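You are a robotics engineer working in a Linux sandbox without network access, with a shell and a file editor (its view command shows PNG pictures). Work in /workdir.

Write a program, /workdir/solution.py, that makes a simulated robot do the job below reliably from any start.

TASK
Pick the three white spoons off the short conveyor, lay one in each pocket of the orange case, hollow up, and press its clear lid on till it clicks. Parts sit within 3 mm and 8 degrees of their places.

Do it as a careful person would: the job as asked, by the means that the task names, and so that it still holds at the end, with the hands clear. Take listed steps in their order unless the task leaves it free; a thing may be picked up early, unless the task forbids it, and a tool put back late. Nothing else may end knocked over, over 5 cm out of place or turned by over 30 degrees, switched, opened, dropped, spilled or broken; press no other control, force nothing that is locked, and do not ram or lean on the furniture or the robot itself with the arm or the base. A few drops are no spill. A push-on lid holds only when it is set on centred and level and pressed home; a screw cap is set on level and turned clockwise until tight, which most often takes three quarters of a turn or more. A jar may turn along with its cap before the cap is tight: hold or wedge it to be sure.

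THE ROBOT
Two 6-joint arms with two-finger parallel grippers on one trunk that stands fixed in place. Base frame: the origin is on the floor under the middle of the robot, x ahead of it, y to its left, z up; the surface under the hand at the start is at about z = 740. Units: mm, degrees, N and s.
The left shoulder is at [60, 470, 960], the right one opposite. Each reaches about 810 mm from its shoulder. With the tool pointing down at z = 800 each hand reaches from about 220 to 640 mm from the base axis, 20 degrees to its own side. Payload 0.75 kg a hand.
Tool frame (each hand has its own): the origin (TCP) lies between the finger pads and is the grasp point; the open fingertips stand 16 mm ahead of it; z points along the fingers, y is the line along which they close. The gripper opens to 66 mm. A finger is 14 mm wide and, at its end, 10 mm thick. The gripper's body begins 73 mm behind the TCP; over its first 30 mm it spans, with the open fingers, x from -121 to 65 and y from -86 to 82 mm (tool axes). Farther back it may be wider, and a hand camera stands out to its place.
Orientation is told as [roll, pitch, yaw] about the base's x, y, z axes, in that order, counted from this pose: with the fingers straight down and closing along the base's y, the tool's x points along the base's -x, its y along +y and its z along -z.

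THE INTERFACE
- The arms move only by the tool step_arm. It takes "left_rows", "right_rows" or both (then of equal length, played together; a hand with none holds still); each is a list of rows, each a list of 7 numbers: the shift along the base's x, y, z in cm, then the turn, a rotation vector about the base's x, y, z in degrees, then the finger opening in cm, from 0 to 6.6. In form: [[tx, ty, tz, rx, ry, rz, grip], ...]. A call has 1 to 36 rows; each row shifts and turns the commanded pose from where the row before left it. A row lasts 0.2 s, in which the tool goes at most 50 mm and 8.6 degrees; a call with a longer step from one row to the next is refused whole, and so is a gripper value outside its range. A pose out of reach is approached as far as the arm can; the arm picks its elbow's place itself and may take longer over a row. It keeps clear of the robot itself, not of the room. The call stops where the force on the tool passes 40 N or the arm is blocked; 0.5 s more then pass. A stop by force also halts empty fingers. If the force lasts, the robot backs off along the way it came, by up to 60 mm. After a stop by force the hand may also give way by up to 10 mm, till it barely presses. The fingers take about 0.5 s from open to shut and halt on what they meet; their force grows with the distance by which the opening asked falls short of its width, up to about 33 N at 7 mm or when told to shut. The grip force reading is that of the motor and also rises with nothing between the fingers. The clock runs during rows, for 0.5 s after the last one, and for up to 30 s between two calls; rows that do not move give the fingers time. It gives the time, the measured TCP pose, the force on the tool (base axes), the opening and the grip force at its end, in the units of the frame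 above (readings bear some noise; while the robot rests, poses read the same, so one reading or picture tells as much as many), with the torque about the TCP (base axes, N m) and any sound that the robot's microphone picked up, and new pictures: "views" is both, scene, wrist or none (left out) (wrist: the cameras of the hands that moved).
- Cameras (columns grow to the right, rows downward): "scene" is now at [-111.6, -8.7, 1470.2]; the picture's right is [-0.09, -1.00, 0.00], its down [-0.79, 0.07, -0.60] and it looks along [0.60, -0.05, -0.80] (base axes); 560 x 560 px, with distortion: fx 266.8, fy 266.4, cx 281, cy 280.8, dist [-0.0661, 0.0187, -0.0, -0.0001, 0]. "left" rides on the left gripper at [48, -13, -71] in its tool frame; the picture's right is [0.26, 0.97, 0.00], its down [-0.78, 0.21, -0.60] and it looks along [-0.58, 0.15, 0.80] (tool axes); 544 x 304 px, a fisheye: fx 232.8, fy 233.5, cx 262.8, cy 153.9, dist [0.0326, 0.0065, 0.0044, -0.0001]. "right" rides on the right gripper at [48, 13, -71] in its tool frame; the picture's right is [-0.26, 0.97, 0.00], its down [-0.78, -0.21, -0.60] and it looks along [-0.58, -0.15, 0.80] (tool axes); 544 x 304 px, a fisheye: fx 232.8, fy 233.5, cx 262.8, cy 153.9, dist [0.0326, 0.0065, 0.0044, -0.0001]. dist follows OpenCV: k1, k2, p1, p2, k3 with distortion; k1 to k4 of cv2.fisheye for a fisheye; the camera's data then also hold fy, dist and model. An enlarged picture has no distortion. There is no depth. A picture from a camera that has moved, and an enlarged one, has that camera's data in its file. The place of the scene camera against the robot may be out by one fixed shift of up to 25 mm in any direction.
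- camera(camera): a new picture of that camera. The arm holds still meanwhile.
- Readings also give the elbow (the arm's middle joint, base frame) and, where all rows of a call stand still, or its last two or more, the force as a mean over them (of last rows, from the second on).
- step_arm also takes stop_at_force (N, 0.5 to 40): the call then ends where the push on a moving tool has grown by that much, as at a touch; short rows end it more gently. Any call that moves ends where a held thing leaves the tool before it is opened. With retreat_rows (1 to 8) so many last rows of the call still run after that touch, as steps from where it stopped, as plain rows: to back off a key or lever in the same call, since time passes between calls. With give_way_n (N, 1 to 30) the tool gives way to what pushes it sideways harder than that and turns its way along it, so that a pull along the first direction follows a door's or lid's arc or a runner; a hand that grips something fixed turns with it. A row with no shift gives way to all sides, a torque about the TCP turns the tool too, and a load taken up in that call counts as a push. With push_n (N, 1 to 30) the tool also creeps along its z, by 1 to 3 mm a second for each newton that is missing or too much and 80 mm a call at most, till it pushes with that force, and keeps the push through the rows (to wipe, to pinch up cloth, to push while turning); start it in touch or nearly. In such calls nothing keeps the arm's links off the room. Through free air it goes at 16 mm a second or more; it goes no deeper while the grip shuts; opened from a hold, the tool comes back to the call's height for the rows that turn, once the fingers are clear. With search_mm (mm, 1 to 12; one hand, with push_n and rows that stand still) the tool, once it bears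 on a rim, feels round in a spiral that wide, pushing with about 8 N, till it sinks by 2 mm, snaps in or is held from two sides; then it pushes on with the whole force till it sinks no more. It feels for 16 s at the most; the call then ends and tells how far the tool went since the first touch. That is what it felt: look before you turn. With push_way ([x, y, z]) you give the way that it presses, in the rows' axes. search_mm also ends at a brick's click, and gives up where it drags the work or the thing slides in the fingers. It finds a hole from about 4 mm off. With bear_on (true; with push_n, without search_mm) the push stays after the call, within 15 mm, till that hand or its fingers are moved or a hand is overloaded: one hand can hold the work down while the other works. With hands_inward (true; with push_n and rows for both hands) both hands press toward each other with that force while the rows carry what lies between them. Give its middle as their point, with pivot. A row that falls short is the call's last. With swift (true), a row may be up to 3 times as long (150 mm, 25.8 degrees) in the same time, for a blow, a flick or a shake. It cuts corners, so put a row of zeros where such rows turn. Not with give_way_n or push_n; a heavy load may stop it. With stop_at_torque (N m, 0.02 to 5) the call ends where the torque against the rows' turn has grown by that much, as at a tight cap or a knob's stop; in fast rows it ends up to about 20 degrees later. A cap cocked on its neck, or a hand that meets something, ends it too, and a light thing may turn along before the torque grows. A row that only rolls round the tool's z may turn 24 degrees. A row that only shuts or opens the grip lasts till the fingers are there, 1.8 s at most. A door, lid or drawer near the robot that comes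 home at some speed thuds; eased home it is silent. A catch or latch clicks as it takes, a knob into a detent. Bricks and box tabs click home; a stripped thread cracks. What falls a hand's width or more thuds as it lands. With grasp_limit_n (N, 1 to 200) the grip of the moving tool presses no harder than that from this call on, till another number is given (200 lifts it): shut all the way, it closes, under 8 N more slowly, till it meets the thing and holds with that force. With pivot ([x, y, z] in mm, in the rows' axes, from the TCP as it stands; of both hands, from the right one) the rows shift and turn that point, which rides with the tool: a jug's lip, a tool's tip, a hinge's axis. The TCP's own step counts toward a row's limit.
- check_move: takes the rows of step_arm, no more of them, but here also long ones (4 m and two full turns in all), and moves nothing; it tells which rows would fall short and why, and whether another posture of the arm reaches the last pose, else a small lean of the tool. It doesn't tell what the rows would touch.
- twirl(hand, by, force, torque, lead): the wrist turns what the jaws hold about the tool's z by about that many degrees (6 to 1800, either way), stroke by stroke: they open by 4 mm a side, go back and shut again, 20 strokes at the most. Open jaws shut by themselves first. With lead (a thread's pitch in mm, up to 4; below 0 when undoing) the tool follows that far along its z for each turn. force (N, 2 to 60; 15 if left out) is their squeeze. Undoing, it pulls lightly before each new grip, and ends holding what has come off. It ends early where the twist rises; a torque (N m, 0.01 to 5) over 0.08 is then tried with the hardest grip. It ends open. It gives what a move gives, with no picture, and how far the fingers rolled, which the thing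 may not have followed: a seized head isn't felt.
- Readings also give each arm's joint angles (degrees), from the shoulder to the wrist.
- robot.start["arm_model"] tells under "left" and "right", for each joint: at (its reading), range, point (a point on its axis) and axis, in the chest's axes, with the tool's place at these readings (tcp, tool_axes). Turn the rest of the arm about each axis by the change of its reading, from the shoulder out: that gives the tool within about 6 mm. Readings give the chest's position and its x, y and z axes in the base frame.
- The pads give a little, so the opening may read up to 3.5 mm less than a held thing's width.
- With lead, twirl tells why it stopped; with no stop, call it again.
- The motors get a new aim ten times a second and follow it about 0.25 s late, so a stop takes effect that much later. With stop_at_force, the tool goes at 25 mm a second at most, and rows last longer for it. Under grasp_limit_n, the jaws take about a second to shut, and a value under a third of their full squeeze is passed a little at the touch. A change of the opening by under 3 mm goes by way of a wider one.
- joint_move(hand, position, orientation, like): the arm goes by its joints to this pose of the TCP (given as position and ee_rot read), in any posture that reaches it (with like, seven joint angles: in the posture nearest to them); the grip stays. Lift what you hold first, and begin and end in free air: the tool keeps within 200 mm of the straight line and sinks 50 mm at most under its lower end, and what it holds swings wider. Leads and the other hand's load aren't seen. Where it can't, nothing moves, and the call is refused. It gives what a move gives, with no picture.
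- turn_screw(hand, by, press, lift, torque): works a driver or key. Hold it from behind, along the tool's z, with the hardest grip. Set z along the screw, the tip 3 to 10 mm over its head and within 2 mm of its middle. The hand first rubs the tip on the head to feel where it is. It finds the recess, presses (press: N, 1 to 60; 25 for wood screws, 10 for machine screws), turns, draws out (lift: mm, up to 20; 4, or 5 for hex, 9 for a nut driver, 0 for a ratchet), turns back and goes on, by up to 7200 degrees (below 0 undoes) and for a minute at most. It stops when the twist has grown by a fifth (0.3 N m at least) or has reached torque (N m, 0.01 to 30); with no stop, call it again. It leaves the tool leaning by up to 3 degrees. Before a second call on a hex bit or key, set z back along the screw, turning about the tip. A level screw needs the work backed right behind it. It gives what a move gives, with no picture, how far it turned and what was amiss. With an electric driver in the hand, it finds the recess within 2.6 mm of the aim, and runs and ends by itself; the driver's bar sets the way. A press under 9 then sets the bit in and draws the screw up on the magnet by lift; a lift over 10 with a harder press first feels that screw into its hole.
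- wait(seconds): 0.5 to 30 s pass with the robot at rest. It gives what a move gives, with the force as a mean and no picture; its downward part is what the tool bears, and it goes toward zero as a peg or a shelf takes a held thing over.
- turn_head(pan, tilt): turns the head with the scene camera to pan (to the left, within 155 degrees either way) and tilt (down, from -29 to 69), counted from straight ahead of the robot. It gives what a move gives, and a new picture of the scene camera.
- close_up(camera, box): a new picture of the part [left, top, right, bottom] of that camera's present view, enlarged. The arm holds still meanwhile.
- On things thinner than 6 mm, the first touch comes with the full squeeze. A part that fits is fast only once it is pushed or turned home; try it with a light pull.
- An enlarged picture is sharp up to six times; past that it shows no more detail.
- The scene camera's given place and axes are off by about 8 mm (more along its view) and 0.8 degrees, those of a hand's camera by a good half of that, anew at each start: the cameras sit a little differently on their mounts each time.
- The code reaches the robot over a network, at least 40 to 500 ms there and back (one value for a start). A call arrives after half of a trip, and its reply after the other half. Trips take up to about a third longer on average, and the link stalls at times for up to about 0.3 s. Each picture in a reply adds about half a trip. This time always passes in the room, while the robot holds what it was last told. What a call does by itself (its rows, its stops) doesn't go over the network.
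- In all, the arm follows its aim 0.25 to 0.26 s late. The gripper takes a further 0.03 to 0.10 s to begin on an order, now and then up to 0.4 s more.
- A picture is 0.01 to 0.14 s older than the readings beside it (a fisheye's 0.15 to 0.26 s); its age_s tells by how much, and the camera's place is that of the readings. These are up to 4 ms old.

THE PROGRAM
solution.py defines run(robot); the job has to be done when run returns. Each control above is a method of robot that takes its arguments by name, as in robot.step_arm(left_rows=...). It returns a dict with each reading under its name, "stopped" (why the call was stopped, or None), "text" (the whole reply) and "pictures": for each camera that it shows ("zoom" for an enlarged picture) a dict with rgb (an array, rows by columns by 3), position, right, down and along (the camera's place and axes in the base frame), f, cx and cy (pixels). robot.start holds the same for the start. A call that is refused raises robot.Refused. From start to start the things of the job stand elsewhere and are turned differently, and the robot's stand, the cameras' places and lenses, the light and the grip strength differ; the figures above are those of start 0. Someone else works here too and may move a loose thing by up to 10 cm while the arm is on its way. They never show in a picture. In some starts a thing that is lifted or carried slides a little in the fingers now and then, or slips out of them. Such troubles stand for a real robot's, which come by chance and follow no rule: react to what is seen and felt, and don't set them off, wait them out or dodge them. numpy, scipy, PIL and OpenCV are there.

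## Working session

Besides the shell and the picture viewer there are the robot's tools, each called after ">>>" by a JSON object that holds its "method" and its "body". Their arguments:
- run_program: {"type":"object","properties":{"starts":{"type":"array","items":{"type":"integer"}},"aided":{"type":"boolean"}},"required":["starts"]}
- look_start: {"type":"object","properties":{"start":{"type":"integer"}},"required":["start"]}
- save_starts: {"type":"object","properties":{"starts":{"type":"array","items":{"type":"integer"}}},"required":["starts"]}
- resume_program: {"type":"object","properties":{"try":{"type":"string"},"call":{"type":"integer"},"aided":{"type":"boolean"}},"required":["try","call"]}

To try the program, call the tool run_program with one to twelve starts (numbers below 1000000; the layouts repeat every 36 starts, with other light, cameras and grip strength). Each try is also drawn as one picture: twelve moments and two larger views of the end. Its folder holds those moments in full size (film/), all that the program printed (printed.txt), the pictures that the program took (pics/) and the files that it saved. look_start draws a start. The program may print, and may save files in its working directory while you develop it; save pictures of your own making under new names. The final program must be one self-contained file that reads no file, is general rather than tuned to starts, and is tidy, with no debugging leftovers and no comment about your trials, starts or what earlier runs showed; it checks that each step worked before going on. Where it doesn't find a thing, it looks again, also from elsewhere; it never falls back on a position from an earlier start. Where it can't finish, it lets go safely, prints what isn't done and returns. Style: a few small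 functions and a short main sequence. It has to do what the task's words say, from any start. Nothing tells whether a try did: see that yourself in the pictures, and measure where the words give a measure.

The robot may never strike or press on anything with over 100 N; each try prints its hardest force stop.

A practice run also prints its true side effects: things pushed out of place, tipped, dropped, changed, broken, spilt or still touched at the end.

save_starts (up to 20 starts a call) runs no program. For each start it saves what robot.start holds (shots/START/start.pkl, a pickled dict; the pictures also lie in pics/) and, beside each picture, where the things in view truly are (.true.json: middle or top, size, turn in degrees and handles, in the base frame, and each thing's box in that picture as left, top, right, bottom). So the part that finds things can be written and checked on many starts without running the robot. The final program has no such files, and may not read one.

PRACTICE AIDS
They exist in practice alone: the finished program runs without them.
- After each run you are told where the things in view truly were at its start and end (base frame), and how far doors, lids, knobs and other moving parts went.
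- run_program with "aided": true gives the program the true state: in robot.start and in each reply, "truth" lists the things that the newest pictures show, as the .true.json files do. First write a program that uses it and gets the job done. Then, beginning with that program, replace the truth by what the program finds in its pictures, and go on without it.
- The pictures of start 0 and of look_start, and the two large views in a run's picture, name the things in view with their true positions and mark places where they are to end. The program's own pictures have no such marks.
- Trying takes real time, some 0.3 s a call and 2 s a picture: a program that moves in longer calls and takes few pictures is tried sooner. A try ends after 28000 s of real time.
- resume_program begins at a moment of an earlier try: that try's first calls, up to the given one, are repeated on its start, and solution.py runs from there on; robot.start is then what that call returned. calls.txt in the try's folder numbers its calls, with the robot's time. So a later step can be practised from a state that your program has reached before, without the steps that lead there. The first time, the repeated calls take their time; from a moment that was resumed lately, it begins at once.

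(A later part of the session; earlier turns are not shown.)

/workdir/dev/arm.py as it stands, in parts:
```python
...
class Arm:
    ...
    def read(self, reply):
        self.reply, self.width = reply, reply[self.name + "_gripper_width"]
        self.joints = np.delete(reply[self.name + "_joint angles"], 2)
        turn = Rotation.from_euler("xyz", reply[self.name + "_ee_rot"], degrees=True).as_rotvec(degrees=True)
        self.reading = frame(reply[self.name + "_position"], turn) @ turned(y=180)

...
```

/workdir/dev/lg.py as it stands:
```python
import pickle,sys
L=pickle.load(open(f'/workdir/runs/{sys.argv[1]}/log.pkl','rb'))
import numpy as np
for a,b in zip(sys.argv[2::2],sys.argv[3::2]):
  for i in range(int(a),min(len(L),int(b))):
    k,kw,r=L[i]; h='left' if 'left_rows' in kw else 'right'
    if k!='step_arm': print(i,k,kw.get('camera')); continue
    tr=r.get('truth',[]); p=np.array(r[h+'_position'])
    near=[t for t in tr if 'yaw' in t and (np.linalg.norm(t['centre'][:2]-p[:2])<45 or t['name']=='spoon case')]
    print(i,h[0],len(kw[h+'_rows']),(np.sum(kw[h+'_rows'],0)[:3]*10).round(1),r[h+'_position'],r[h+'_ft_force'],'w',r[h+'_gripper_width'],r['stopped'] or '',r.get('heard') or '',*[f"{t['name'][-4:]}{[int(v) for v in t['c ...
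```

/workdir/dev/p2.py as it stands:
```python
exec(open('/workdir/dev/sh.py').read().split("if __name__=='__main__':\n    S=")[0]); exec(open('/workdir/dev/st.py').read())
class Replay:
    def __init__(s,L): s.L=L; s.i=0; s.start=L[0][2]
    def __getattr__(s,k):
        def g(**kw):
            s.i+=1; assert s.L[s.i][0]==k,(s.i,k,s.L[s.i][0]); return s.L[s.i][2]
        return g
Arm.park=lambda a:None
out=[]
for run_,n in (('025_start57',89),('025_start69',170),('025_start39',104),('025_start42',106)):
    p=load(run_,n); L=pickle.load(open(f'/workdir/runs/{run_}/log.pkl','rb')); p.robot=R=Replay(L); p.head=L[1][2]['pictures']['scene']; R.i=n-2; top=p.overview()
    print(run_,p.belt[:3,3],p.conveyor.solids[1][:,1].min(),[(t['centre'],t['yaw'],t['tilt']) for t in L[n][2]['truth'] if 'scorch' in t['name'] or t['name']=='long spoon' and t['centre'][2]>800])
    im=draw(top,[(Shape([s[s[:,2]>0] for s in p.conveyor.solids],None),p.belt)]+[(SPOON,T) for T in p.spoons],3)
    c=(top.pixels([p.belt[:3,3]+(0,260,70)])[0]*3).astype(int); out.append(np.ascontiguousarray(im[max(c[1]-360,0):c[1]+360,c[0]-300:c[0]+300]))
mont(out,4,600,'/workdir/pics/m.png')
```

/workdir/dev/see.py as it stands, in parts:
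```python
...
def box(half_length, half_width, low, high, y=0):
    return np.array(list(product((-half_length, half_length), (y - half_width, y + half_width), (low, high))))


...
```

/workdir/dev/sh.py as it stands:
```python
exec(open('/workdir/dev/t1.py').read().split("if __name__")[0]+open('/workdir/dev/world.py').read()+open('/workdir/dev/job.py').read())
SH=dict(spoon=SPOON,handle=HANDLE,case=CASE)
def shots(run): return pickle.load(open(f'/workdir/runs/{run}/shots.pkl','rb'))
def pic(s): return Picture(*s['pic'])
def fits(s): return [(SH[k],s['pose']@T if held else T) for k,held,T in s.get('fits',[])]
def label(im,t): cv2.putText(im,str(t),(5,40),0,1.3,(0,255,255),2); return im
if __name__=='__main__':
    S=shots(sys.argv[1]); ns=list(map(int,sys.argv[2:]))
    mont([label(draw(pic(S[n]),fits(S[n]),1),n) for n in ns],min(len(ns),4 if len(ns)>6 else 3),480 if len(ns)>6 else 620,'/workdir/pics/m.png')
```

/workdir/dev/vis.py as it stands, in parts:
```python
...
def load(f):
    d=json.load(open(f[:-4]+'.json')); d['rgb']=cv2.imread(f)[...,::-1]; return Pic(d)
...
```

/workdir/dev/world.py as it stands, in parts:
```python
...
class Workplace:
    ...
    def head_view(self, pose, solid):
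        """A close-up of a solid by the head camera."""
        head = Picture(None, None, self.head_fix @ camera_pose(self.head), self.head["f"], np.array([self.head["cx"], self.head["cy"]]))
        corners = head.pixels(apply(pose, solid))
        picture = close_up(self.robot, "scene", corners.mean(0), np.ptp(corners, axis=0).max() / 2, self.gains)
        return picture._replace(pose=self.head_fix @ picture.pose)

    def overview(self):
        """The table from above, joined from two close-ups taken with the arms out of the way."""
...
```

View /workdir/pics/m.png

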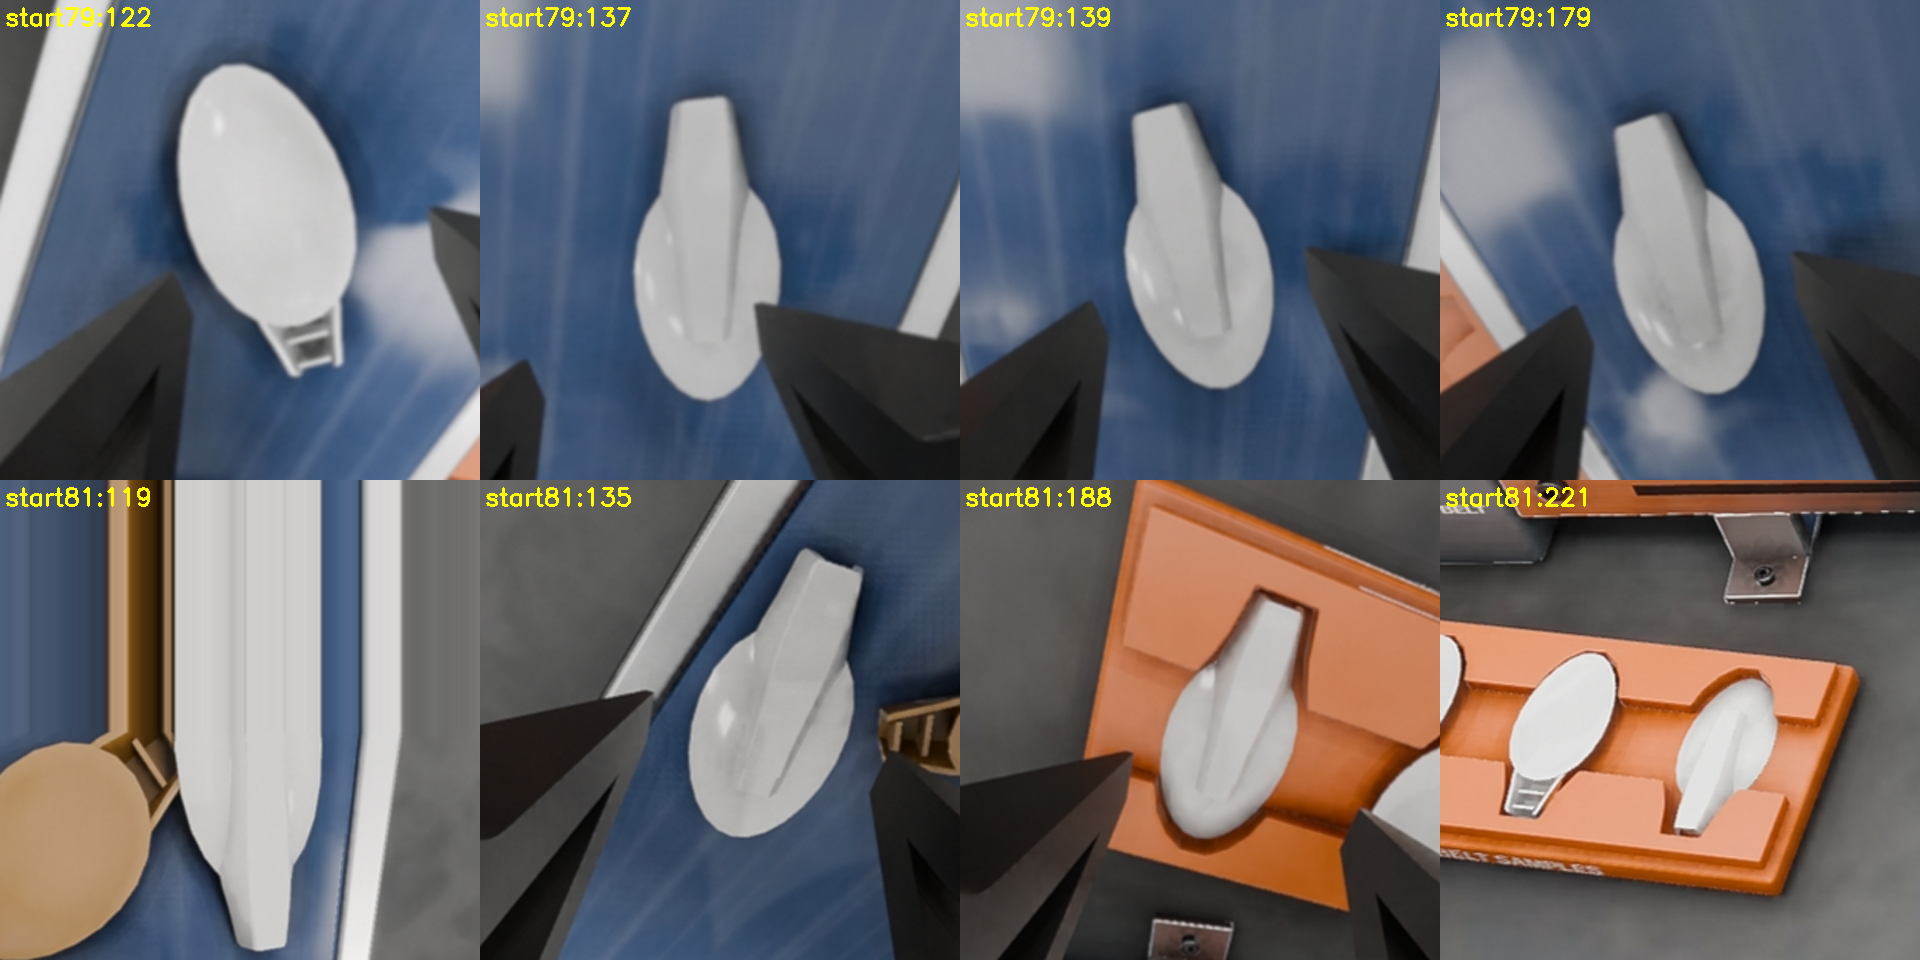

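```bash
cd /workdir/dev; python3 lg.py 031_start84 43 52 | cut -c1-150; cat > p11.py <<'EOF'
"""collect head pictures (overview / near) with truth of spoons -> heads.pkl"""
exec(open('/workdir/dev/p2.py').read().split("out=[]")[0])
D=[]
for d in sys.argv[2:]:
    run_=os.path.basename(d); L=pickle.load(open(d+'/log.pkl','rb')); seen=set()
    ns=[int(l.split()[1]) for l in open(d+'/dbg.txt') if l.startswith('survey') and 'case False' not in l]
    load(run_,ns[-1])
    for n in ns:
        p=load(run_,n)
        if p.closed: continue
        tr=[t for t in L[n-1][2]['truth']+L[n-2][2]['truth'] if t['name']=='long spoon']; tr=list({tuple(t['centre']):t for t in tr}.values())
        new=[t for t in tr if (tuple(t['centre']),t['yaw']) not in seen]; seen|={(tuple(t['centre']),t['yaw']) for t in tr}
        if not new: continue
        p.robot=R=Replay(L); p.head=L[1][2]['pictures']['scene']; R.i=n-3; top=p.overview(); near=p.head_view(p.case,box(125,75,0,30))
        D.append((run_,n,[tuple(np.float16(a) if k<2 else a for k,a in enumerate(P)) for P in (top,near)],new,p.case))
pickle.dump(D,open(sys.argv[1],'wb'))
EOF
export OMP_NUM_THREADS=1; (timeout 550 python3 p11.py /tmp/h1.pkl /workdir/runs/031_start{79,65,77,78,80,82} > /tmp/a.txt 2>&1 & timeout 550 python3 p11.py /tmp/h2.pkl /workdir/runs/031_start{81,83,84,85,86,87} > /tmp/b.txt 2>&1; wait); tail -3 /tmp/a.txt /tmp/b.txt; ls -la /tmp/h?.pkl
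```

```text
43 l 36 [  64.7 -334.  -114.1] [392.6, 165.7, 897.1] [-4.9, 5.1, 0.3] w 0.2   case[357, 11, 750] 62 t0
44 l 11 [ -64.6 -109.1  -30.4] [329.3, 56.7, 866.8] [-3.0, 3.7, 1.3] w 0.2   case[357, 11, 750] 62 t0
45 close_up left
46 l 9 [ 36.1 -19.6 -75.8] [360.6, 36.6, 789.4] [-4.0, 6.6, 2.5] w 0.2   case[436, -44, 750] 65 t0
47 l 3 [  1.8  -1.8 -13.1] [362.7, 35.1, 776.2] [-3.7, 5.7, 3.5] w 0.2   case[436, -44, 750] 65 t0
48 l 15 [-37.9  14.4   9.6] [330.3, 51.7, 778.7] [4.3, -6.6, -4.8] w 0.2   case[436, -44, 750] 65 t0
49 l 3 [ 7.3 -1.  21.5] [331.5, 51.2, 796.9] [0.0, 0.2, -4.6] w 0.2   case[436, -44, 750] 65 t0
50 l 8 [-0.3  1.4 78. ] [333.0, 50.3, 873.7] [0.2, -1.0, -3.1] w 0.2   case[436, -44, 750] 65 t0
51 l 36 [ 42.9 395.2 101.7] [382.2, 438.1, 990.6] [5.6, -1.9, 1.0] w 66.2   case[436, -44, 750] 65 t0tail: option used in invalid context -- 3
ls: cannot access '/tmp/h?.pkl': No such file or directory
```

```bash
cd /workdir; ls; ls dev; wc -l dev/geo.py dev/see.py dev/arm.py dev/world.py dev/job.py; cat dev/build.sh; cat dev/geo.py dev/see.py
```

```text
dev
pics
runs
shots
solution.py
start0
X.pkl
arm.py
ba1.py
build.sh
c1.py
c2.py
cal.py
calib_data.py
calib_model.py
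casefit.py
common.py
core.py
core_old.py
dbg.py
dyn.py
e1.py
e10.py
e11.py
e12.py
e13.py
e14.py
e2.py
e3.py
e4.py
e5.py
e6.py
e7.py
e8.py
e9.py
ed.py
env.py
fingfit.py
fingfit2.py
fingfit3.py
geo.py
j.py
job.py
k1.py
k2.py
k3.py
k4.py
k5.py
k6.py
k7.py
k8.py
k9.py
lg.py
lidfit.py
mont.py
mv.py
old
p1.py
p10.py
p11.py
p2.py
p3.py
p4.py
p5.py
p6.py
p7.py
p8.py
p9.py
ps.py
reach.py
rel.py
rp.py
see.py
sh.py
shapefit.py
spoonfit.py
spy.py
st.py
stress.py
t1.py
t10.py
t11.py
t12.py
t13.py
t14.py
t15.py
t16.py
t17.py
t18.py
t2.py
t3.py
t4.py
t5.py
t6.py
t7.py
t8.py
t9.py
vis.py
world.py
   98 dev/geo.py
  227 dev/see.py
  125 dev/arm.py
  233 dev/world.py
  325 dev/job.py
 1008 total
cd /workdir; if [ "$1" = final ]; then cat dev/{geo,see,arm,world,job}.py > solution.py; elif [ -n "$1" ]; then cat dev/{geo,see,arm,world,job,dbg,$1}.py > solution.py; else cat dev/{geo,see,arm,world,job,dbg}.py > solution.py; fi; python3 -c "import runpy;runpy.run_path('solution.py')"; wc -l solution.py
"""Lay the three white spoons from the conveyor in the orange case and press its lid on.

Lengths are in mm, angles in degrees, poses are 4 x 4 matrices in the base frame. A thing's own frame has its
origin under its middle and x along its length (toward the tip, for a spoon).
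"""
from collections import namedtuple
from contextlib import suppress
from itertools import islice, product

import cv2
import numpy as np
from numpy.linalg import inv, norm
from scipy.linalg import eigvalsh
from scipy.ndimage import map_coordinates
from scipy.optimize import least_squares
from scipy.signal import fftconvolve
from scipy.spatial.transform import Rotation

TABLE, BELT, PLATFORM, TRAVEL = 740, 810, 840, 872
POCKET_FLOOR, INSERT_TOP, LID_SEAT, RAIL_GAP = 14, 21, 15, 10
SHOULDER = np.array([60, 470, 960])
JOINT_LOW = np.array([-165, -90, 30, -150, 15, -165])
JOINT_HIGH = np.array([165, 67, 165, 150, 118, 165])
BACKLASH, SOFTNESS = np.array([.2, .62, .14, 0, .04, .14]), .0205


class Setback(Exception):
    """A step did not work out."""


# ---------------------------------------------------------------- poses

def frame(place=(0, 0, 0), turn=(0, 0, 0)):
    pose = np.eye(4)
    pose[:3, :3] = cv2.Rodrigues(np.radians(np.array(turn, float)))[0]
    pose[:3, 3] = place
    return pose


def turned(x=0, y=0, z=0):
    return frame(turn=(x, y, z))


def raised(pose, height):
    return frame((0, 0, height)) @ pose


def apply(pose, points):
    return np.asarray(points) @ pose[..., :3, :3].swapaxes(-1, -2) + pose[..., None, :3, 3]


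def nudge(pose, step):
    """The pose shifted by step[:3] and turned about its own origin by step[3:], in the base's axes."""
    moved = turned(*step[3:]) @ pose
    moved[:3, 3] = pose[:3, 3] + step[:3]
    return moved


def gap(start, end):
    """The nudge that takes one pose to another."""
    turn = Rotation.from_matrix(end[:3, :3] @ start[:3, :3].T).as_rotvec(degrees=True)
    return np.r_[end[:3, 3] - start[:3, 3], turn]


def distance(one, other):
    return norm(one[:3, 3] - other[:3, 3])


def yaw_of(pose):
    return np.degrees(np.arctan2(pose[1, 0], pose[0, 0]))


def lying(pose, height):
    return frame((*pose[:2, 3], height), (0, 0, yaw_of(pose)))


def forward(joints, side):
    pan, lift, bend, roll, pitch, spin = joints
    return (frame(SHOULDER * (1, side, 1), (0, 0, -side * pan)) @ turned(y=lift)
            @ frame((60, 0, 300), (0, bend - 90, 0)) @ frame((300, 0, 0), (-side * roll, 0, 0))
            @ turned(y=pitch) @ turned(x=-side * spin) @ frame((199.5, 0, 0), (0, 90, 0)))


def inverse(tool, side):
    """Joint angles for one tool pose or for a stack of them."""
    x, y, z = np.moveaxis(tool[..., :3, 3] - 199.5 * tool[..., :3, 2] - SHOULDER * (1, side, 1), -1, 0)
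    upper, slant, span = np.hypot(60, 300), np.arctan2(60, 300), np.sqrt(x * x + y * y + z * z)
    pan = np.arctan2(y, x)
    lift = np.arccos(z / span) - np.arccos(np.clip((60 ** 2 + span ** 2) / (2 * upper * span), -1, 1))
    bend = np.arccos(np.clip((span ** 2 - upper ** 2 - 300 ** 2) / (600 * upper), -1, 1))
    sin, cos = np.sin(lift + bend), np.cos(lift + bend)
    forearm = [(sin * np.cos(pan), sin * np.sin(pan), cos), (-np.sin(pan), np.cos(pan), 0 * pan),
               (-cos * np.cos(pan), -cos * np.sin(pan), sin)]
    a, b, c = (np.einsum("i...,...ij->j...", np.array(axis), tool[..., :3, :3]) for axis in forearm)
    return np.degrees(np.stack([-side * pan, lift - slant, bend + slant, -side * np.arctan2(b[2], -c[2]),
                                np.arccos(np.clip(a[2], -1, 1)), -side * np.arctan2(a[1], -a[0])], -1))


# ---------------------------------------------------------------- what the things look like

def warmth(rgb):
    return (rgb[..., 0] - rgb[..., 2]) / (rgb[..., 0] + 40)


def largest_patch(mask):
    _, labels = cv2.connectedComponents(np.uint8(mask))
    return labels == 1 + np.bincount(labels.ravel(), minlength=2)[1:].argmax()


def silhouette(rgb):
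    """1 on all that stands before the pale, even wall."""
    grey = cv2.GaussianBlur(rgb.mean(2), (0, 0), 1.5)
    even = (np.hypot(*np.gradient(grey)) < .8) & (grey > .7 * np.percentile(grey, 70))
    wall = largest_patch(cv2.erode(np.uint8(even), np.ones((5, 5))))
    return 1 - cv2.dilate(np.float32(wall), cv2.getStructuringElement(cv2.MORPH_ELLIPSE, (13, 13)))


def box(half_length, half_width, low, high, y=0):
    return np.array(list(product((-half_length, half_length), (y - half_width, y + half_width), (low, high))))


def rounded_box(half_length, half_width, low, high, radius):
    core = box(half_length - radius, half_width - radius, low + radius, high - radius)
    ways = np.array([way for way in product((-1, 0, 1), repeat=3) if any(way)])
    return (core[:, None] + radius * ways / norm(ways, axis=1)[:, None]).reshape(-1, 3)


def insert_face(notch, edge):
    """Top outline of one of the case's two blocks, each with three half pockets."""
    notch, mouth = [(-x, y) for x, y in notch] + notch[::-1], notch[0][1]
    corners = [(-92, edge), (-92, mouth), *((x + k, y) for k in (-60, 0, 60) for x, y in notch), (92, mouth), (92, edge)]
    return np.c_[corners, np.full(len(corners), INSERT_TOP)]


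def spoon_solids():
    t = np.radians(np.arange(0, 360, 15))
    rim = np.c_[6.3 + 27.7 * np.cos(t), 17 * np.sin(t) * (1 - .1 * np.cos(t)), 8 + 0 * t]
    stub = np.array([(-14, 10.2, 8), (-34, 6.1, 8), (-34, 3.8, 0), (-14, 6.6, 1)])
    return [np.r_[rim, rim * (1, .97, .9)], np.r_[stub, stub * (1, -1, 1)]]


def fingers(width, length=47):
    tip = np.array([(7.9, 0, 17.3), (-2.1, 0, 17.3), (7.9, 1.7, 17.3), (-2.1, 1.7, 17.3)])
    root = np.array([(17.1, 4.6, -30), (-19.2, 4.6, -30), (17.1, 22.9, -30), (-19.2, 16.8, -30)])
    finger = np.r_[tip, tip + (root - tip) * length / 47.3] + (0, width / 2, 0)
    return Shape([finger, finger * (1, -1, 1)], silhouette)


# Convex solids give the silhouette, tint is high on the thing, faces are outlined by shadow inside it.
Shape = namedtuple("Shape", "solids tint faces", defaults=[()])
SPOON = Shape(spoon_solids(), lambda rgb: np.sqrt(rgb.min(2) / 255))
HANDLE = Shape([rounded_box(22, 8, 12, 34, 2.8)], lambda rgb: np.clip(2 * warmth(rgb), 0, 1))
LID = Shape([box(95.5, 45.5, 0, 14)], None)
CASE = Shape([box(96.3, 46.3, 2.5, 13), box(92, 12.4, 13, 21, 29.6), box(92, 13.75, 13, 21, -28.25)],
             lambda rgb: np.clip((warmth(rgb) - .04) / .235, 0, 1),
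             [insert_face([(16.2, 17.2), (13.05, 26), (8.6, 32), (3.9, 35.5)], 42),
              insert_face([(13.9, -14.5), (9.55, -25), (7.25, -35.4)], -42)])
POCKETS = np.array([frame((x, 0, POCKET_FLOOR), (0, 0, 90)) for x in (-60, 0, 60)])
SEATS = np.array([frame((0, 0, LID_SEAT), (0, 0, yaw)) for yaw in (0, 180)])


# ---------------------------------------------------------------- finding them in pictures

FAR, NEAR = (18, 12, 8, 5, 3, 3), (6, 4, 4, 3, 2)


class Picture(namedtuple("Picture", "rgb clear pose focal centre")):
    """A pinhole picture; clear is 1 where nothing stands in the way."""

    def pixels(self, points):
        seen = apply(inv(self.pose), points)
        return self.centre + self.focal * seen[:, :2] / np.maximum(seen[:, 2:], 1)

    def point(self, pixel, height):
        way = np.insert(pixel - self.centre, 2, self.focal, -1) @ self.pose[:3, :3].T
        return self.pose[:3, 3] + way * (height - self.pose[2, 3]) / way[..., 2:]

    def outline(self, solid, pose):
        return solid[cv2.convexHull(self.pixels(apply(pose, solid)).astype(np.float32), returnPoints=False)[:, 0]]

    def mask(self, shape, pose):
        mask = np.zeros(self.clear.shape, np.float32)
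        for solid in shape.solids:
            points = apply(pose, solid)
            corners = np.clip(self.pixels(points[apply(inv(self.pose), points)[:, 2] > 5]), -2e4, 2e4)
            if len(corners):
                cv2.fillConvexPoly(mask, cv2.convexHull(np.round(corners * 16).astype(np.int32)), 1, shift=4)
        return mask

    def without(self, shape, pose, margin=4):
        hidden = cv2.dilate(self.mask(shape, pose), np.ones((2 * margin + 1,) * 2))
        return self._replace(clear=self.clear * (1 - hidden))

    def overhead(self, middle, reach, cell):
        """The view turned straight down, at `cell` mm a pixel in the level of `middle`."""
        size = 2 * (np.ones(2) * reach / cell).astype(int) + 1
        top = Picture(None, None, frame(self.pose[:3, 3], (180, 0, 0)), (self.pose[2, 3] - middle[2]) / cell, 0)
        top = top._replace(centre=size // 2 - top.pixels([middle])[0])
        source, target = (np.c_[p.focal * np.eye(3, 2), (*p.centre, 1)] @ p.pose[:3, :3].T for p in (self, top))
        layers = cv2.GaussianBlur(np.dstack([self.rgb, self.clear]), (0, 0), max(.4 * self.focal / top.focal, .3))
        layers = cv2.warpPerspective(layers, target @ inv(source), tuple(size))
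        return top._replace(rgb=layers[..., :3], clear=np.float32(layers[..., 3] > .99))


def camera_pose(data):
    axes = np.array([data["right"], data["down"], data["along"]]).T
    return frame(data["position"], Rotation.from_matrix(axes).as_rotvec(degrees=True))


def white_balance(rgb):
    """Channel gains that make the room, which is mostly grey and white, neutral."""
    lit = rgb[(rgb.min(2) > 60) & (rgb.max(2) < 245)].astype(np.float32)
    return 1 / np.median(lit / lit.mean(1, keepdims=True), axis=0)


def close_up(robot, camera, middle, half, gains):
    size = np.array(robot.start["pictures"][camera]["rgb"].shape[1::-1])
    half = min(half, size.min() / 2 - 1)
    middle = np.clip(middle, half, size - half)
    data = robot.close_up(camera=camera, box=[int(v) for v in (*middle - half, *middle + half)])["pictures"]["zoom"]
    rgb = np.float32(data["rgb"] * gains)
    return Picture(rgb, np.ones_like(rgb[..., 0]), camera_pose(data), data["f"], np.array([data["cx"], data["cy"]]))


def sample(image, pixels, order=1, outside=np.nan):
    return map_coordinates(image, [pixels[..., 1], pixels[..., 0]], order=order, cval=outside)


def edge_points(picture, polygon, pose):
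    """Points along a closed polygon and their outward normals in the picture."""
    corners = picture.pixels(apply(pose, polygon))
    sides = np.roll(corners, -1, 0) - corners
    lengths = norm(sides, axis=1)
    side = np.searchsorted(np.cumsum(lengths), along := np.arange(.01, lengths.sum(), max(5, lengths.sum() / 400)))
    rest = ((np.cumsum(lengths)[side] - along) / lengths[side])[:, None]
    normals = sides[side, ::-1] * (1, -1) / lengths[side, None]
    winding = np.sign(np.sum(corners[:, 0] * sides[:, 1] - corners[:, 1] * sides[:, 0]))
    return polygon[side] * rest + np.roll(polygon, -1, 0)[side] * (1 - rest), normals * winding


def nearest_fall(image, pixels, normals, reach):
    """How far along each normal the image falls most steeply, and how steeply."""
    steps = np.arange(-reach - 1, reach + 1.01, .5)
    values = sample(image, pixels[:, None] + steps[None, :, None] * normals[:, None])
    falls = np.nan_to_num(values[:, :-2] - values[:, 2:])
    best = 1 + np.argmax(falls[:, 1:-1] * (1 - .3 * (steps[2:-2] / reach) ** 2), 1)
    before, peak, after = (falls[np.arange(len(best)), best + k] for k in (-1, 0, 1))
    return steps[best + 1] + np.clip((after - before) / np.maximum(2 * peak - before - after, 1e-6), -1, 1) / 4, peak


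def visible_edges(picture, shape, pose, images, reach):
    """The shape's edge points in plain view, their normals, the pixels that match them and the match's strength."""
    mask, found = picture.mask(shape, pose), []
    polygons = [(picture.outline(solid, pose), 0) for solid in shape.solids] + [(face, 1) for face in shape.faces]
    for polygon, inner in polygons:
        points, normals = edge_points(picture, polygon, pose)
        pixels = picture.pixels(apply(pose, points))
        keep = (sample(mask, pixels + 2 * normals, 0, -1) == inner) & (sample(picture.clear, pixels, 0, 0) > 0)
        points, normals, pixels = points[keep], normals[keep], pixels[keep]
        shifts, falls = nearest_fall(images[inner], pixels, normals, reach)
        found.append((points, normals, pixels + shifts[:, None] * normals, np.clip((falls - .006) / .02, 0, 1)))
    return map(np.concatenate, zip(*found))


def fit(picture, shape, guess, doubt, reaches=FAR):
    """The pose near `guess` that puts the shape's edges on the picture's, and how well: the share of the edges
    that agree, among those of the direction where it is least."""
    images = [cv2.GaussianBlur(image, (0, 0), 1) for image in (shape.tint(picture.rgb), picture.rgb[..., 2] / 255)]
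    pose, prior = guess, np.diag(4 / np.square(doubt))
    for reach in reaches:
        points, normals, targets, strength = visible_edges(picture, shape, pose, images, reach)
        if len(points) < 15:
            return guess, 0

        def misses(trial):
            return ((targets - picture.pixels(apply(trial, points))) * normals).sum(1)

        for narrowing in (2, 3, 4, 5):
            miss = misses(pose)
            slopes = np.array([miss - misses(nudge(pose, step)) for step in np.eye(6) / 100]) * 100
            weighted = slopes * strength / (1 + (miss * narrowing / reach) ** 2) ** 2
            pose = nudge(pose, np.linalg.solve(weighted @ slopes.T + prior, weighted @ miss + prior @ gap(pose, guess)))
    agreeing = normals.T * strength * (abs(miss) < 1.3)
    return pose, eigvalsh(agreeing @ normals, normals.T @ normals + 2 * np.eye(2))[0]


def best_of(fits):
    return max(fits, key=lambda result: result[1], default=(None, 0))


def refit(picture, shape, guess, doubt):
    return best_of(fit(picture, shape, guess, doubt, reaches) for reaches in (FAR, NEAR))


def matches(picture, shape, middle, reach, yaws):
    """Level poses round `middle` where the shape stands out from what is around it, the best first."""
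    radius = norm(np.concatenate(shape.solids), axis=1).max() + 14
    cell = radius / 32
    top = picture.overhead(middle, np.add(reach, radius), cell)
    patch = picture.overhead(middle, radius, cell)
    tint = shape.tint(top.rgb)
    layers, scores = np.float32([top.clear, top.clear * tint, top.clear * tint ** 2]), []
    for yaw in yaws:
        inside = patch.mask(shape, frame(middle, (0, 0, yaw)))
        around = cv2.dilate(inside, np.ones((7, 7))) - inside
        kernels = np.array([part[::-1, ::-1] / part.sum() for part in (inside, around)])
        share, *sums = fftconvolve(layers[:, None], kernels[None], "valid", axes=(2, 3))
        mean, square = sums / np.maximum(share, .01)
        contrast = mean[0] - mean[1]
        noise = np.maximum(square - mean ** 2, 0).sum(0) * 2 + .01
        scores.append(contrast / np.sqrt(contrast ** 2 + noise) * np.clip(share.min(0) / .6, 0, 1))
    best, which = np.max(scores, 0), np.argmax(scores, 0)
    while best.max() > .35:
        row, column = np.unravel_index(best.argmax(), best.shape)
        yield frame(top.point(np.add((column, row), len(inside) // 2), middle[2]), (0, 0, yaws[which[row, column]]))
        cv2.circle(best, (int(column), int(row)), 14, 0, -1)


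def locate(picture, shape, middle, reach, doubt, yaws, least, flips=(0,)):
    """The pose of the one such thing within reach of `middle`, or None."""
    guesses = islice(matches(picture, shape, middle, reach, yaws), 2)
    pose, score = best_of(fit(picture, shape, guess @ turned(z=flip), doubt) for guess in guesses for flip in flips)
    return pose if score > least else None
```

```bash
cd /workdir; cat dev/arm.py dev/world.py
```

```text
# ---------------------------------------------------------------- the arms

def hovering(tool, height=TRAVEL):
    lifted = tool.copy()
    lifted[..., 2, 3] = np.maximum(tool[..., 2, 3], height)
    return lifted


def overlook(tool, height=TRAVEL):
    """The tool drawn back along its fingers to the height, where its camera sees what they point at."""
    backed = tool.copy()
    backed[..., :3, 3] += tool[..., :3, 2] * np.maximum(height - tool[..., 2:3, 3], 0) / tool[..., 2:3, 2]
    return backed


class Arm:
    """One arm. Poses are where the tool truly is: the readings corrected by the joints' offsets."""

    def __init__(self, robot, name):
        self.robot, self.name, self.side = robot, name, 1 if name == "left" else -1
        self.offsets, self.slack, self.opening, self.gains = np.zeros(6), np.zeros(6), 66, np.ones(3)
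        self.load = self.taken_from = None
        self.read(robot.start)
        self.given_mount = self.mount = inv(self.reading) @ camera_pose(robot.start["pictures"][name])
        self.home = frame((330, 500 * self.side, 1000), (0, 180, 0))

    def read(self, reply):
        self.reply, self.width = reply, reply[self.name + "_gripper_width"]
        self.joints = np.delete(reply[self.name + "_joint angles"], 2)
        turn = Rotation.from_euler("xyz", reply[self.name + "_ee_rot"], degrees=True).as_rotvec(degrees=True)
        self.reading = frame(reply[self.name + "_position"], turn) @ turned(y=180)

    def correction(self, joints, offsets):
        return forward(joints + offsets, self.side) @ inv(forward(joints, self.side))

    @property
    def pose(self):
        return self.correction(self.joints, self.offsets) @ self.reading

    def play(self, steps, **options):
        rows = [[*map(float, step / np.array([10, 10, 10, 1, 1, 1])), self.opening / 10] for step in steps]
        for first in range(0, len(rows), 36):
            self.read(self.robot.step_arm(**{self.name + "_rows": rows[first:first + 36]}, **options))
            if self.reply["stopped"]:
                self.slack = np.zeros(6)
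                raise Setback(self.reply["stopped"])

    def follow(self, poses):
        """Go through the poses, the first being the present one, and take up the joints' backlash on the way."""
        path = inverse(np.array(poses), self.side) - self.offsets
        aim, steps = forward(path[0] + self.slack, self.side), []
        for before, joints in zip(path, path[1:]):
            self.slack = np.where(abs(joints - before) > .03, np.sign(joints - before) * BACKLASH, self.slack)
            step = gap(aim, aim := forward(joints + self.slack, self.side))
            parts = int(max(norm(step[:3]) / 32, norm(step[3:]) / 7.5)) + 1
            steps += [step / parts] * parts
        self.play(steps + [np.zeros(6)])

    def move(self, goal, stride=12):
        """A straight move."""
        start = self.pose
        way = gap(start, goal)
        count = int(max(norm(way[:3]) / stride, norm(way[3:]) / 4)) + 1
        self.follow([nudge(start, way * part) for part in np.linspace(0, 1, count + 1)])

    def settle(self, goal, within=(.8, .8, 1, .7, .7, .6), tries=8):
        """Move to the goal and correct until the readings agree with it; ease off if something holds the hand up."""
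        pushed = 0
        for _ in range(tries):
            way = gap(self.pose, goal)
            if (abs(way) < within).all():
                return
            self.move(aim := nudge(self.pose, way * np.where(abs(way) < 3, .85, 1)))
            pushed += self.pose[2, 3] - aim[2, 3]
            if pushed > 8:
                return self.move(raised(self.pose, pushed - 5))

    def travel(self, goal, height=TRAVEL, opening=None):
        """Rise clear of everything on the table, then set the fingers and swing over to the goal by the joints."""
        if self.pose[2, 3] < height - 12:
            self.move(hovering(self.pose, height))
        self.opening = self.opening if opening is None else opening
        start, end = inverse(self.pose, self.side), inverse(goal, self.side)
        count = int(abs(end - start).max() / 6) + 2
        poses = np.array([forward(joints, self.side) for joints in np.linspace(start, end, count)])
        poses[:, 2, 3] = np.linspace(poses[0, 2, 3], poses[-1, 2, 3], count)
        self.follow(poses)

    def park(self):
        if norm(gap(self.pose, self.home)) > 40:
            self.travel(self.home, opening=66)

    def grip(self, opening, **options):
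        self.opening = opening
        self.play(np.zeros((2, 6)), **options)

    def pressing(self, start, force):
        """Where to aim, from a touch at `start`, for the soft joints to press straight down with this force."""
        joints = inverse(start, self.side)
        levers = np.array([forward(joints + step, self.side)[2, 3] - start[2, 3] for step in np.eye(6)])
        return forward(joints - SOFTNESS * force * levers, self.side)

    def look(self):
        picture = close_up(self.robot, self.name, np.array([263, 152]), 150, self.gains)
        return picture._replace(pose=self.pose @ self.mount).without(fingers(self.width, 72), self.pose, 5)

    def measure_camera(self):
        """Find the hand camera's colour cast and its place on the hand, from two like views of the fingers."""
        mounts, doubt = [], (6, 6, 6, .6, .6, .6)
        for yaw in (-30, -45, -15, -55):
            self.travel(frame((380, 330 * self.side, 1050), (0, 0, yaw * self.side)) @ turned(y=132))
            picture, shape = self.look(), fingers(self.width)
            self.gains = self.gains * white_balance(picture.rgb)
            picture = picture._replace(clear=np.ones_like(picture.clear), pose=self.given_mount)
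            seen, _ = best_of(fit(picture, shape, frame(picture.pose[:3, 2] * shift), doubt, (24, 16, 10, 6, 3, 3))
                              for shift in (-12, 0, 12))
            seen, score = fit(picture, shape._replace(tint=lambda rgb: -rgb.mean(2) / 255), seen, doubt, NEAR)
            if score > .45:
                self.mount = inv(seen) @ self.given_mount
                if any(norm(gap(self.mount, other)) < 1.5 for other in mounts):
                    return self.park()
                mounts.append(self.mount)
        raise Setback(f"the {self.name} camera does not show its fingers")


# ---------------------------------------------------------------- the workplace

LEVEL, FLAT = (8, 8, 1, .5, .5, 15), (8, 8, 4, .05, .05, 15)
LOOSE, TILTED, ROUGH = (8, 8, 4, 1.5, 1.5, 15), (8, 8, 2, 8, 8, 15), (20, 20, 20, 1, 1, 15)
HAND = np.array([(68, 25, -60), (65, 50, -75), (30, 86, -73), (-30, 86, -73), (-75, 50, -78), (-121, 45, -88), (-121, 45, -150)])
FINGER = np.array([(x * s, y, z) for s in (-1, 1) for x, y, z in ((7, 0, 16), (7, 10, 16), (12, 15, -7), (18, 22, -30))])
HALF_TURN, FULL_TURN = range(0, 180, 10), range(0, 360, 10)


def is_white(picture, spoon):
    bowl = picture.mask(Shape(SPOON.solids[:1], None), spoon) * picture.clear > 0
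    return bowl.any() and np.median(warmth(picture.rgb[bowl])) < .15


class Workplace:
    """Where the conveyor, the case, the lid and the loose white spoons were last seen, and what is done."""

    def __init__(self, robot):
        self.robot, self.arms = robot, [Arm(robot, "left"), Arm(robot, "right")]
        self.head = robot.turn_head(pan=0, tilt=50)["pictures"]["scene"]
        self.gains, self.head_fix = white_balance(self.head["rgb"]), np.eye(4)
        self.belt = self.conveyor = self.scorched = self.case = self.lid = None
        self.sightings, self.spoons, self.failures, self.filled = [], [], [], set()
        self.closed, self.calibrated, self.setbacks = False, False, 0

    def head_view(self, pose, solid):
        """A close-up of a solid by the head camera."""
        head = Picture(None, None, self.head_fix @ camera_pose(self.head), self.head["f"], np.array([self.head["cx"], self.head["cy"]]))
        corners = head.pixels(apply(pose, solid))
        picture = close_up(self.robot, "scene", corners.mean(0), np.ptp(corners, axis=0).max() / 2, self.gains)
        return picture._replace(pose=self.head_fix @ picture.pose)

    def overview(self):
        """The table from above, joined from two close-ups taken with the arms out of the way."""
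        for arm in self.arms:
            arm.park()
        halves = [self.head_view(frame((430, y, TABLE)), box(215, 280, 0, 60)) for y in (-250, 250)]
        right, left = (half.overhead((480, 0, 780), (310, 600), 1) for half in halves)
        top = right._replace(rgb=np.where(left.clear[..., None] > 0, left.rgb, right.rgb),
                             clear=np.maximum(left.clear, right.clear))
        self.find_belt(top)
        return top

    def find_belt(self, top):
        blue, brown = (cv2.morphologyEx(np.uint8(warmth(rgb) * top.clear > .17), cv2.MORPH_OPEN, np.ones((7, 7)))
                       for rgb in (top.rgb[..., ::-1], top.rgb))
        blue = top.point(np.argwhere(largest_patch(blue))[:, ::-1], BELT)
        if len(blue) < 15000:
            raise Setback("the conveyor is not to be seen")
        low, high = np.percentile(blue, (1, 99), axis=0)
        brown = top.point(np.argwhere(brown)[:, ::-1], BELT + 6)
        self.scorched = brown[brown[:, 0] > low[0] - 12]
        self.belt, half = frame((low + high) / 2) @ frame((0, 0, TABLE - BELT)), (high[1] - low[1]) / 2
        rails = np.concatenate([box(67, 0, 0, BELT - TABLE, y) for y in np.linspace(-half - 25, half + 25, 40)])
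        self.conveyor = Shape([rails, box(67, 33, 0, BELT - TABLE + 4, half + 47)], None)

    def overhang(self, pose):
        """How far the case or the lid reaches under the conveyor's near rail."""
        return apply(pose, CASE.solids[0])[:, 0].max() - apply(self.belt, self.conveyor.solids[0])[:, 0].min()

    def relief(self, leaving_out=None):
        """A function that gives the height of the furniture and the things under any points."""
        def cells(points):
            return np.clip((points[..., :2] + (0, 800)) / 2, 0, (499, 799)).astype(np.int32)

        table, feet, wall = box(235, 600, -1, 0, -150), box(100, 300, 0, 1), box(200, 900, 0, 2000) + (385, 0, 0)
        solids = [apply(self.belt, solid) for solid in (table, feet, wall, *self.conveyor.solids)]
        solids.append(box(192, 800, 0, PLATFORM))
        for shape, pose in ((CASE, self.case), (LID, self.lid), *((SPOON, pose) for pose in self.spoons)):
            if pose is not None and pose is not leaving_out:
                solids += [apply(pose, solid) for solid in shape.solids]
        heights = np.zeros((800, 500), np.float32)
        for solid in sorted(solids, key=lambda solid: solid[:, 2].max()):
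            cv2.fillConvexPoly(heights, cv2.convexHull(cells(solid)), float(solid[:, 2].max()))
        heights[tuple(cells(self.scorched).T[::-1])] = BELT + 8
        return lambda points: heights[tuple(np.moveaxis(cells(points), -1, 0)[::-1])]

    def view(self, arm, thing):
        """The hand camera's picture, without the conveyor if that could hide a part of the thing."""
        picture = arm.look()
        return picture.without(self.conveyor, self.belt) if thing[2, 3] < BELT - 20 else picture

    def find_case(self, picture, doubt=LEVEL):
        beside = picture.without(self.conveyor, self.belt, 0)
        return locate(beside, CASE, (380, 0, TABLE), (170, 470), doubt, HALF_TURN, .28, (0, 180))

    def find_lid(self, picture):
        """The lid on its seat if it has been pressed on; else on the table, else loose on the filled case."""
        seat, beside = self.case @ SEATS[0], picture.without(self.conveyor, self.belt)
        lid, score = fit(picture, HANDLE, seat, LEVEL, NEAR)
        if not (self.closed and score > .35):
            lid = locate(beside.without(CASE, self.case), HANDLE, (380, 0, TABLE), (170, 500), LEVEL, HALF_TURN, .35)
        if lid is None and len(self.filled) == 3:
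            lid = locate(beside, HANDLE, seat[:3, 3], 100, LEVEL, HALF_TURN, .4)
        return lid if lid is not None and self.failures_at(lid) < 4 else None

    def find_spoons(self, picture, middle=(450, 0, 780), reach=(280, 520)):
        """Note what looks like a white spoon, either way round, on the belt, the table, the case or the lid."""
        ground = self.relief()
        for guess in islice(matches(picture, SPOON, middle, reach, FULL_TURN), 20):
            pixel = picture.pixels(apply(guess, [(0, 0, 8)]))[0]
            places = [picture.point(pixel, height + 8) - (0, 0, 8) for height in (BELT, TABLE + 17, TABLE)]
            places = [frame(place, (0, 0, yaw_of(guess))) for place in places if place[2] - 5 < ground(place) < PLATFORM]
            if places and is_white(picture, places[0]):
                starts = places[0], places[0] @ frame((9, 0, 0), (0, 0, 180))
                self.sightings += [refit(picture, SPOON, start, TILTED) for start in starts]

    def holds_spoon(self, picture, pocket):
        """Whether the pocket shows white, and no spoon is seen much better askew on it than in it."""
        _, seated = fit(picture, SPOON, pocket, LOOSE, NEAR)
        _, askew = best_of(sighting for sighting in self.sightings if distance(sighting[0], pocket) < 31)
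        return is_white(picture, pocket) and seated > askew - .35

    def choose_spoons(self, least):
        """Take the best sightings outside the filled pockets for the loose spoons."""
        for pose, score in sorted(self.sightings, key=lambda sighting: -sighting[1]):
            known = self.spoons + [self.case @ POCKETS[k] for k in self.filled]
            believed = score > (.3 if self.on_case(pose) else least) and self.failures_at(pose) < 6
            if believed and len(known) < 3 and all(distance(pose, other) > 31 for other in known):
                self.spoons.append(lying(pose, pose[2, 3]))

    def failures_at(self, pose):
        return sum(distance(pose, other) < 12 for other in self.failures)

    def on_case(self, pose):
        return (abs((inv(self.case) @ pose)[:3, 3]) < (105, 55, 40)).all()

    def astray(self):
        return [pose for pose in self.spoons if self.on_case(pose)]

    def survey(self):
        top = self.overview()
        self.sightings, self.spoons, self.case, self.lid = [], [], self.find_case(top), None
        if self.case is None:
            return
        self.lid = self.find_lid(top)
        if not self.closed:
            near = self.head_view(self.case, box(125, 75, 0, 30))
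            if self.lid is not None:
                top, near = top.without(HANDLE, self.lid), near.without(HANDLE, self.lid)
            self.find_spoons(top.without(CASE, self.case))
            self.find_spoons(near, raised(self.case, 17)[:3, 3], 110)
            self.filled = {k for k in self.filled if self.holds_spoon(near, self.case @ POCKETS[k])}
            self.choose_spoons(.5)

    def lacks_something(self):
        return self.case is None or (self.lid is None if len(self.filled) == 3 else not self.spoons)

    def search(self):
        """Look over the table with the hand cameras for what the head camera has missed."""
        for arm in self.arms:
            for y in (330, 110):
                arm.travel(viewpoints(arm, (self.belt[0, 3] - 70, y * arm.side, 780), self.relief(), 1, 380)[0])
                picture = arm.look()
                self.case = self.find_case(picture, LOOSE) if self.case is None else self.case
                if self.case is not None:
                    self.lid = self.find_lid(picture) if self.lid is None else self.lid
                    self.find_spoons(picture)
            arm.park()
        for least in (.5, .3):
            if not self.spoons:
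                self.choose_spoons(least)


def strain(arm, tools, ground, opening=66, height=TRAVEL):
    """How awkward each tool pose and the way to it are: infinite if out of reach or too near something."""
    def clearance(side):
        points = apply(tools[room > 0], np.r_[side, side * (1, -1, 1)])
        return (points[..., 2] - ground(points)).min(-1)

    joints = inverse(np.stack([tools, hovering(tools, height), overlook(tools, height)]), arm.side) - arm.offsets
    room = np.minimum(joints - JOINT_LOW, JOINT_HIGH - joints).min((0, -1))
    cost, body, tips = np.full(room.shape, np.inf), clearance(HAND), clearance(FINGER + (0, opening / 2, 0))
    penalty = 2 * np.exp(-room[room > 0] / 4) + 3 * np.exp(-abs(body) / 10) + 4 * (tips < -2)
    cost[room > 0] = np.where((body > 7) & (tips > -6), penalty, np.inf)
    return cost


def viewpoints(arm, target, ground, count, nearest=220):
    """Tool poses, near the target and well apart, from which the hand camera looks at it."""
    angles = product(range(0, 360, 20), range(180, 105, -10), range(0, 360, 20))
    bearings = np.array([frame(target, (0, 0, a)) @ turned(y=b) @ turned(z=c) for a, b, c in angles])
    for away in range(nearest, 800, 40):
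        tools = bearings @ frame((0, .15 * away, -away)) @ inv(arm.mount)
        tools = tools[(tools[:, 2, 3] > TRAVEL) & (tools[:, 2, 2] < -.75)]
        tools = tools[strain(arm, tools, ground) < .5]
        if len(tools) > 3 * count:
            wrists, chosen = inverse(tools, arm.side)[:, 3:], [np.argmin(tools[:, 2, 2])]
            while len(chosen) < count:
                chosen.append(norm(wrists[:, None] - wrists[chosen], axis=2).min(1).argmax())
            return tools[sorted(chosen, key=lambda k: wrists[k, 2])]
    raise Setback(f"the {arm.name} camera cannot be brought to bear")


def case_views(place, arm, case):
    """Joint readings, the case as seen from each by the uncorrected arm, and how far off it was."""
    views = []
    for tool in viewpoints(arm, case[:3, 3], place.relief(), 5):
        arm.travel(tool)
        picture = arm.look()
        seen = locate(picture, CASE, case[:3, 3], 80, (20, 20, 15, 4, 4, 8), yaw_of(case) + np.arange(-10, 11, 5), .5)
        if seen is not None:
            views.append((arm, arm.joints, seen, distance(seen, picture.pose)))
    arm.park()
    if len(views) < 3:
        raise Setback(f"the {arm.name} camera does not show the case")
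    return views


def calibrate(place):
    """Find both arms' joint offsets and the head camera's true place from views of the case."""
    for arm in place.arms:
        arm.measure_camera()
    before = place.find_case(place.overview(), ROUGH)
    if before is None:
        raise Setback("the case is not to be seen")
    views = [view for arm in place.arms for view in case_views(place, arm, lying(before, TABLE))]

    def misses(unknown):
        case, offsets = frame((*unknown[:2], TABLE), (0, 0, unknown[2])), dict(zip(place.arms, unknown[3:].reshape(2, 6)))
        gaps = [gap(case, arm.correction(joints, offsets[arm]) @ seen) / (1, 1, 1, .4, .4, .4) * 210 / away
                for arm, joints, seen, away in views]
        return np.r_[np.ravel(gaps), unknown[3:] / np.tile((2, .4, .4, 3, 3, 3), 2)]

    solved = least_squares(misses, np.r_[before[:2, 3], yaw_of(before), np.zeros(12)], loss="soft_l1")
    after = place.find_case(place.overview(), ROUGH)
    if after is None or norm(gap(before, after)) > 12 or np.percentile(abs(solved.fun), 92) > 3:
        raise Setback("the views of the case do not agree")
    for arm, offsets in zip(place.arms, solved.x[3:].reshape(2, 6)):
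        arm.offsets = offsets
    place.head_fix, place.calibrated = frame((*solved.x[:2], TABLE), (0, 0, solved.x[2])) @ inv(after), True
```

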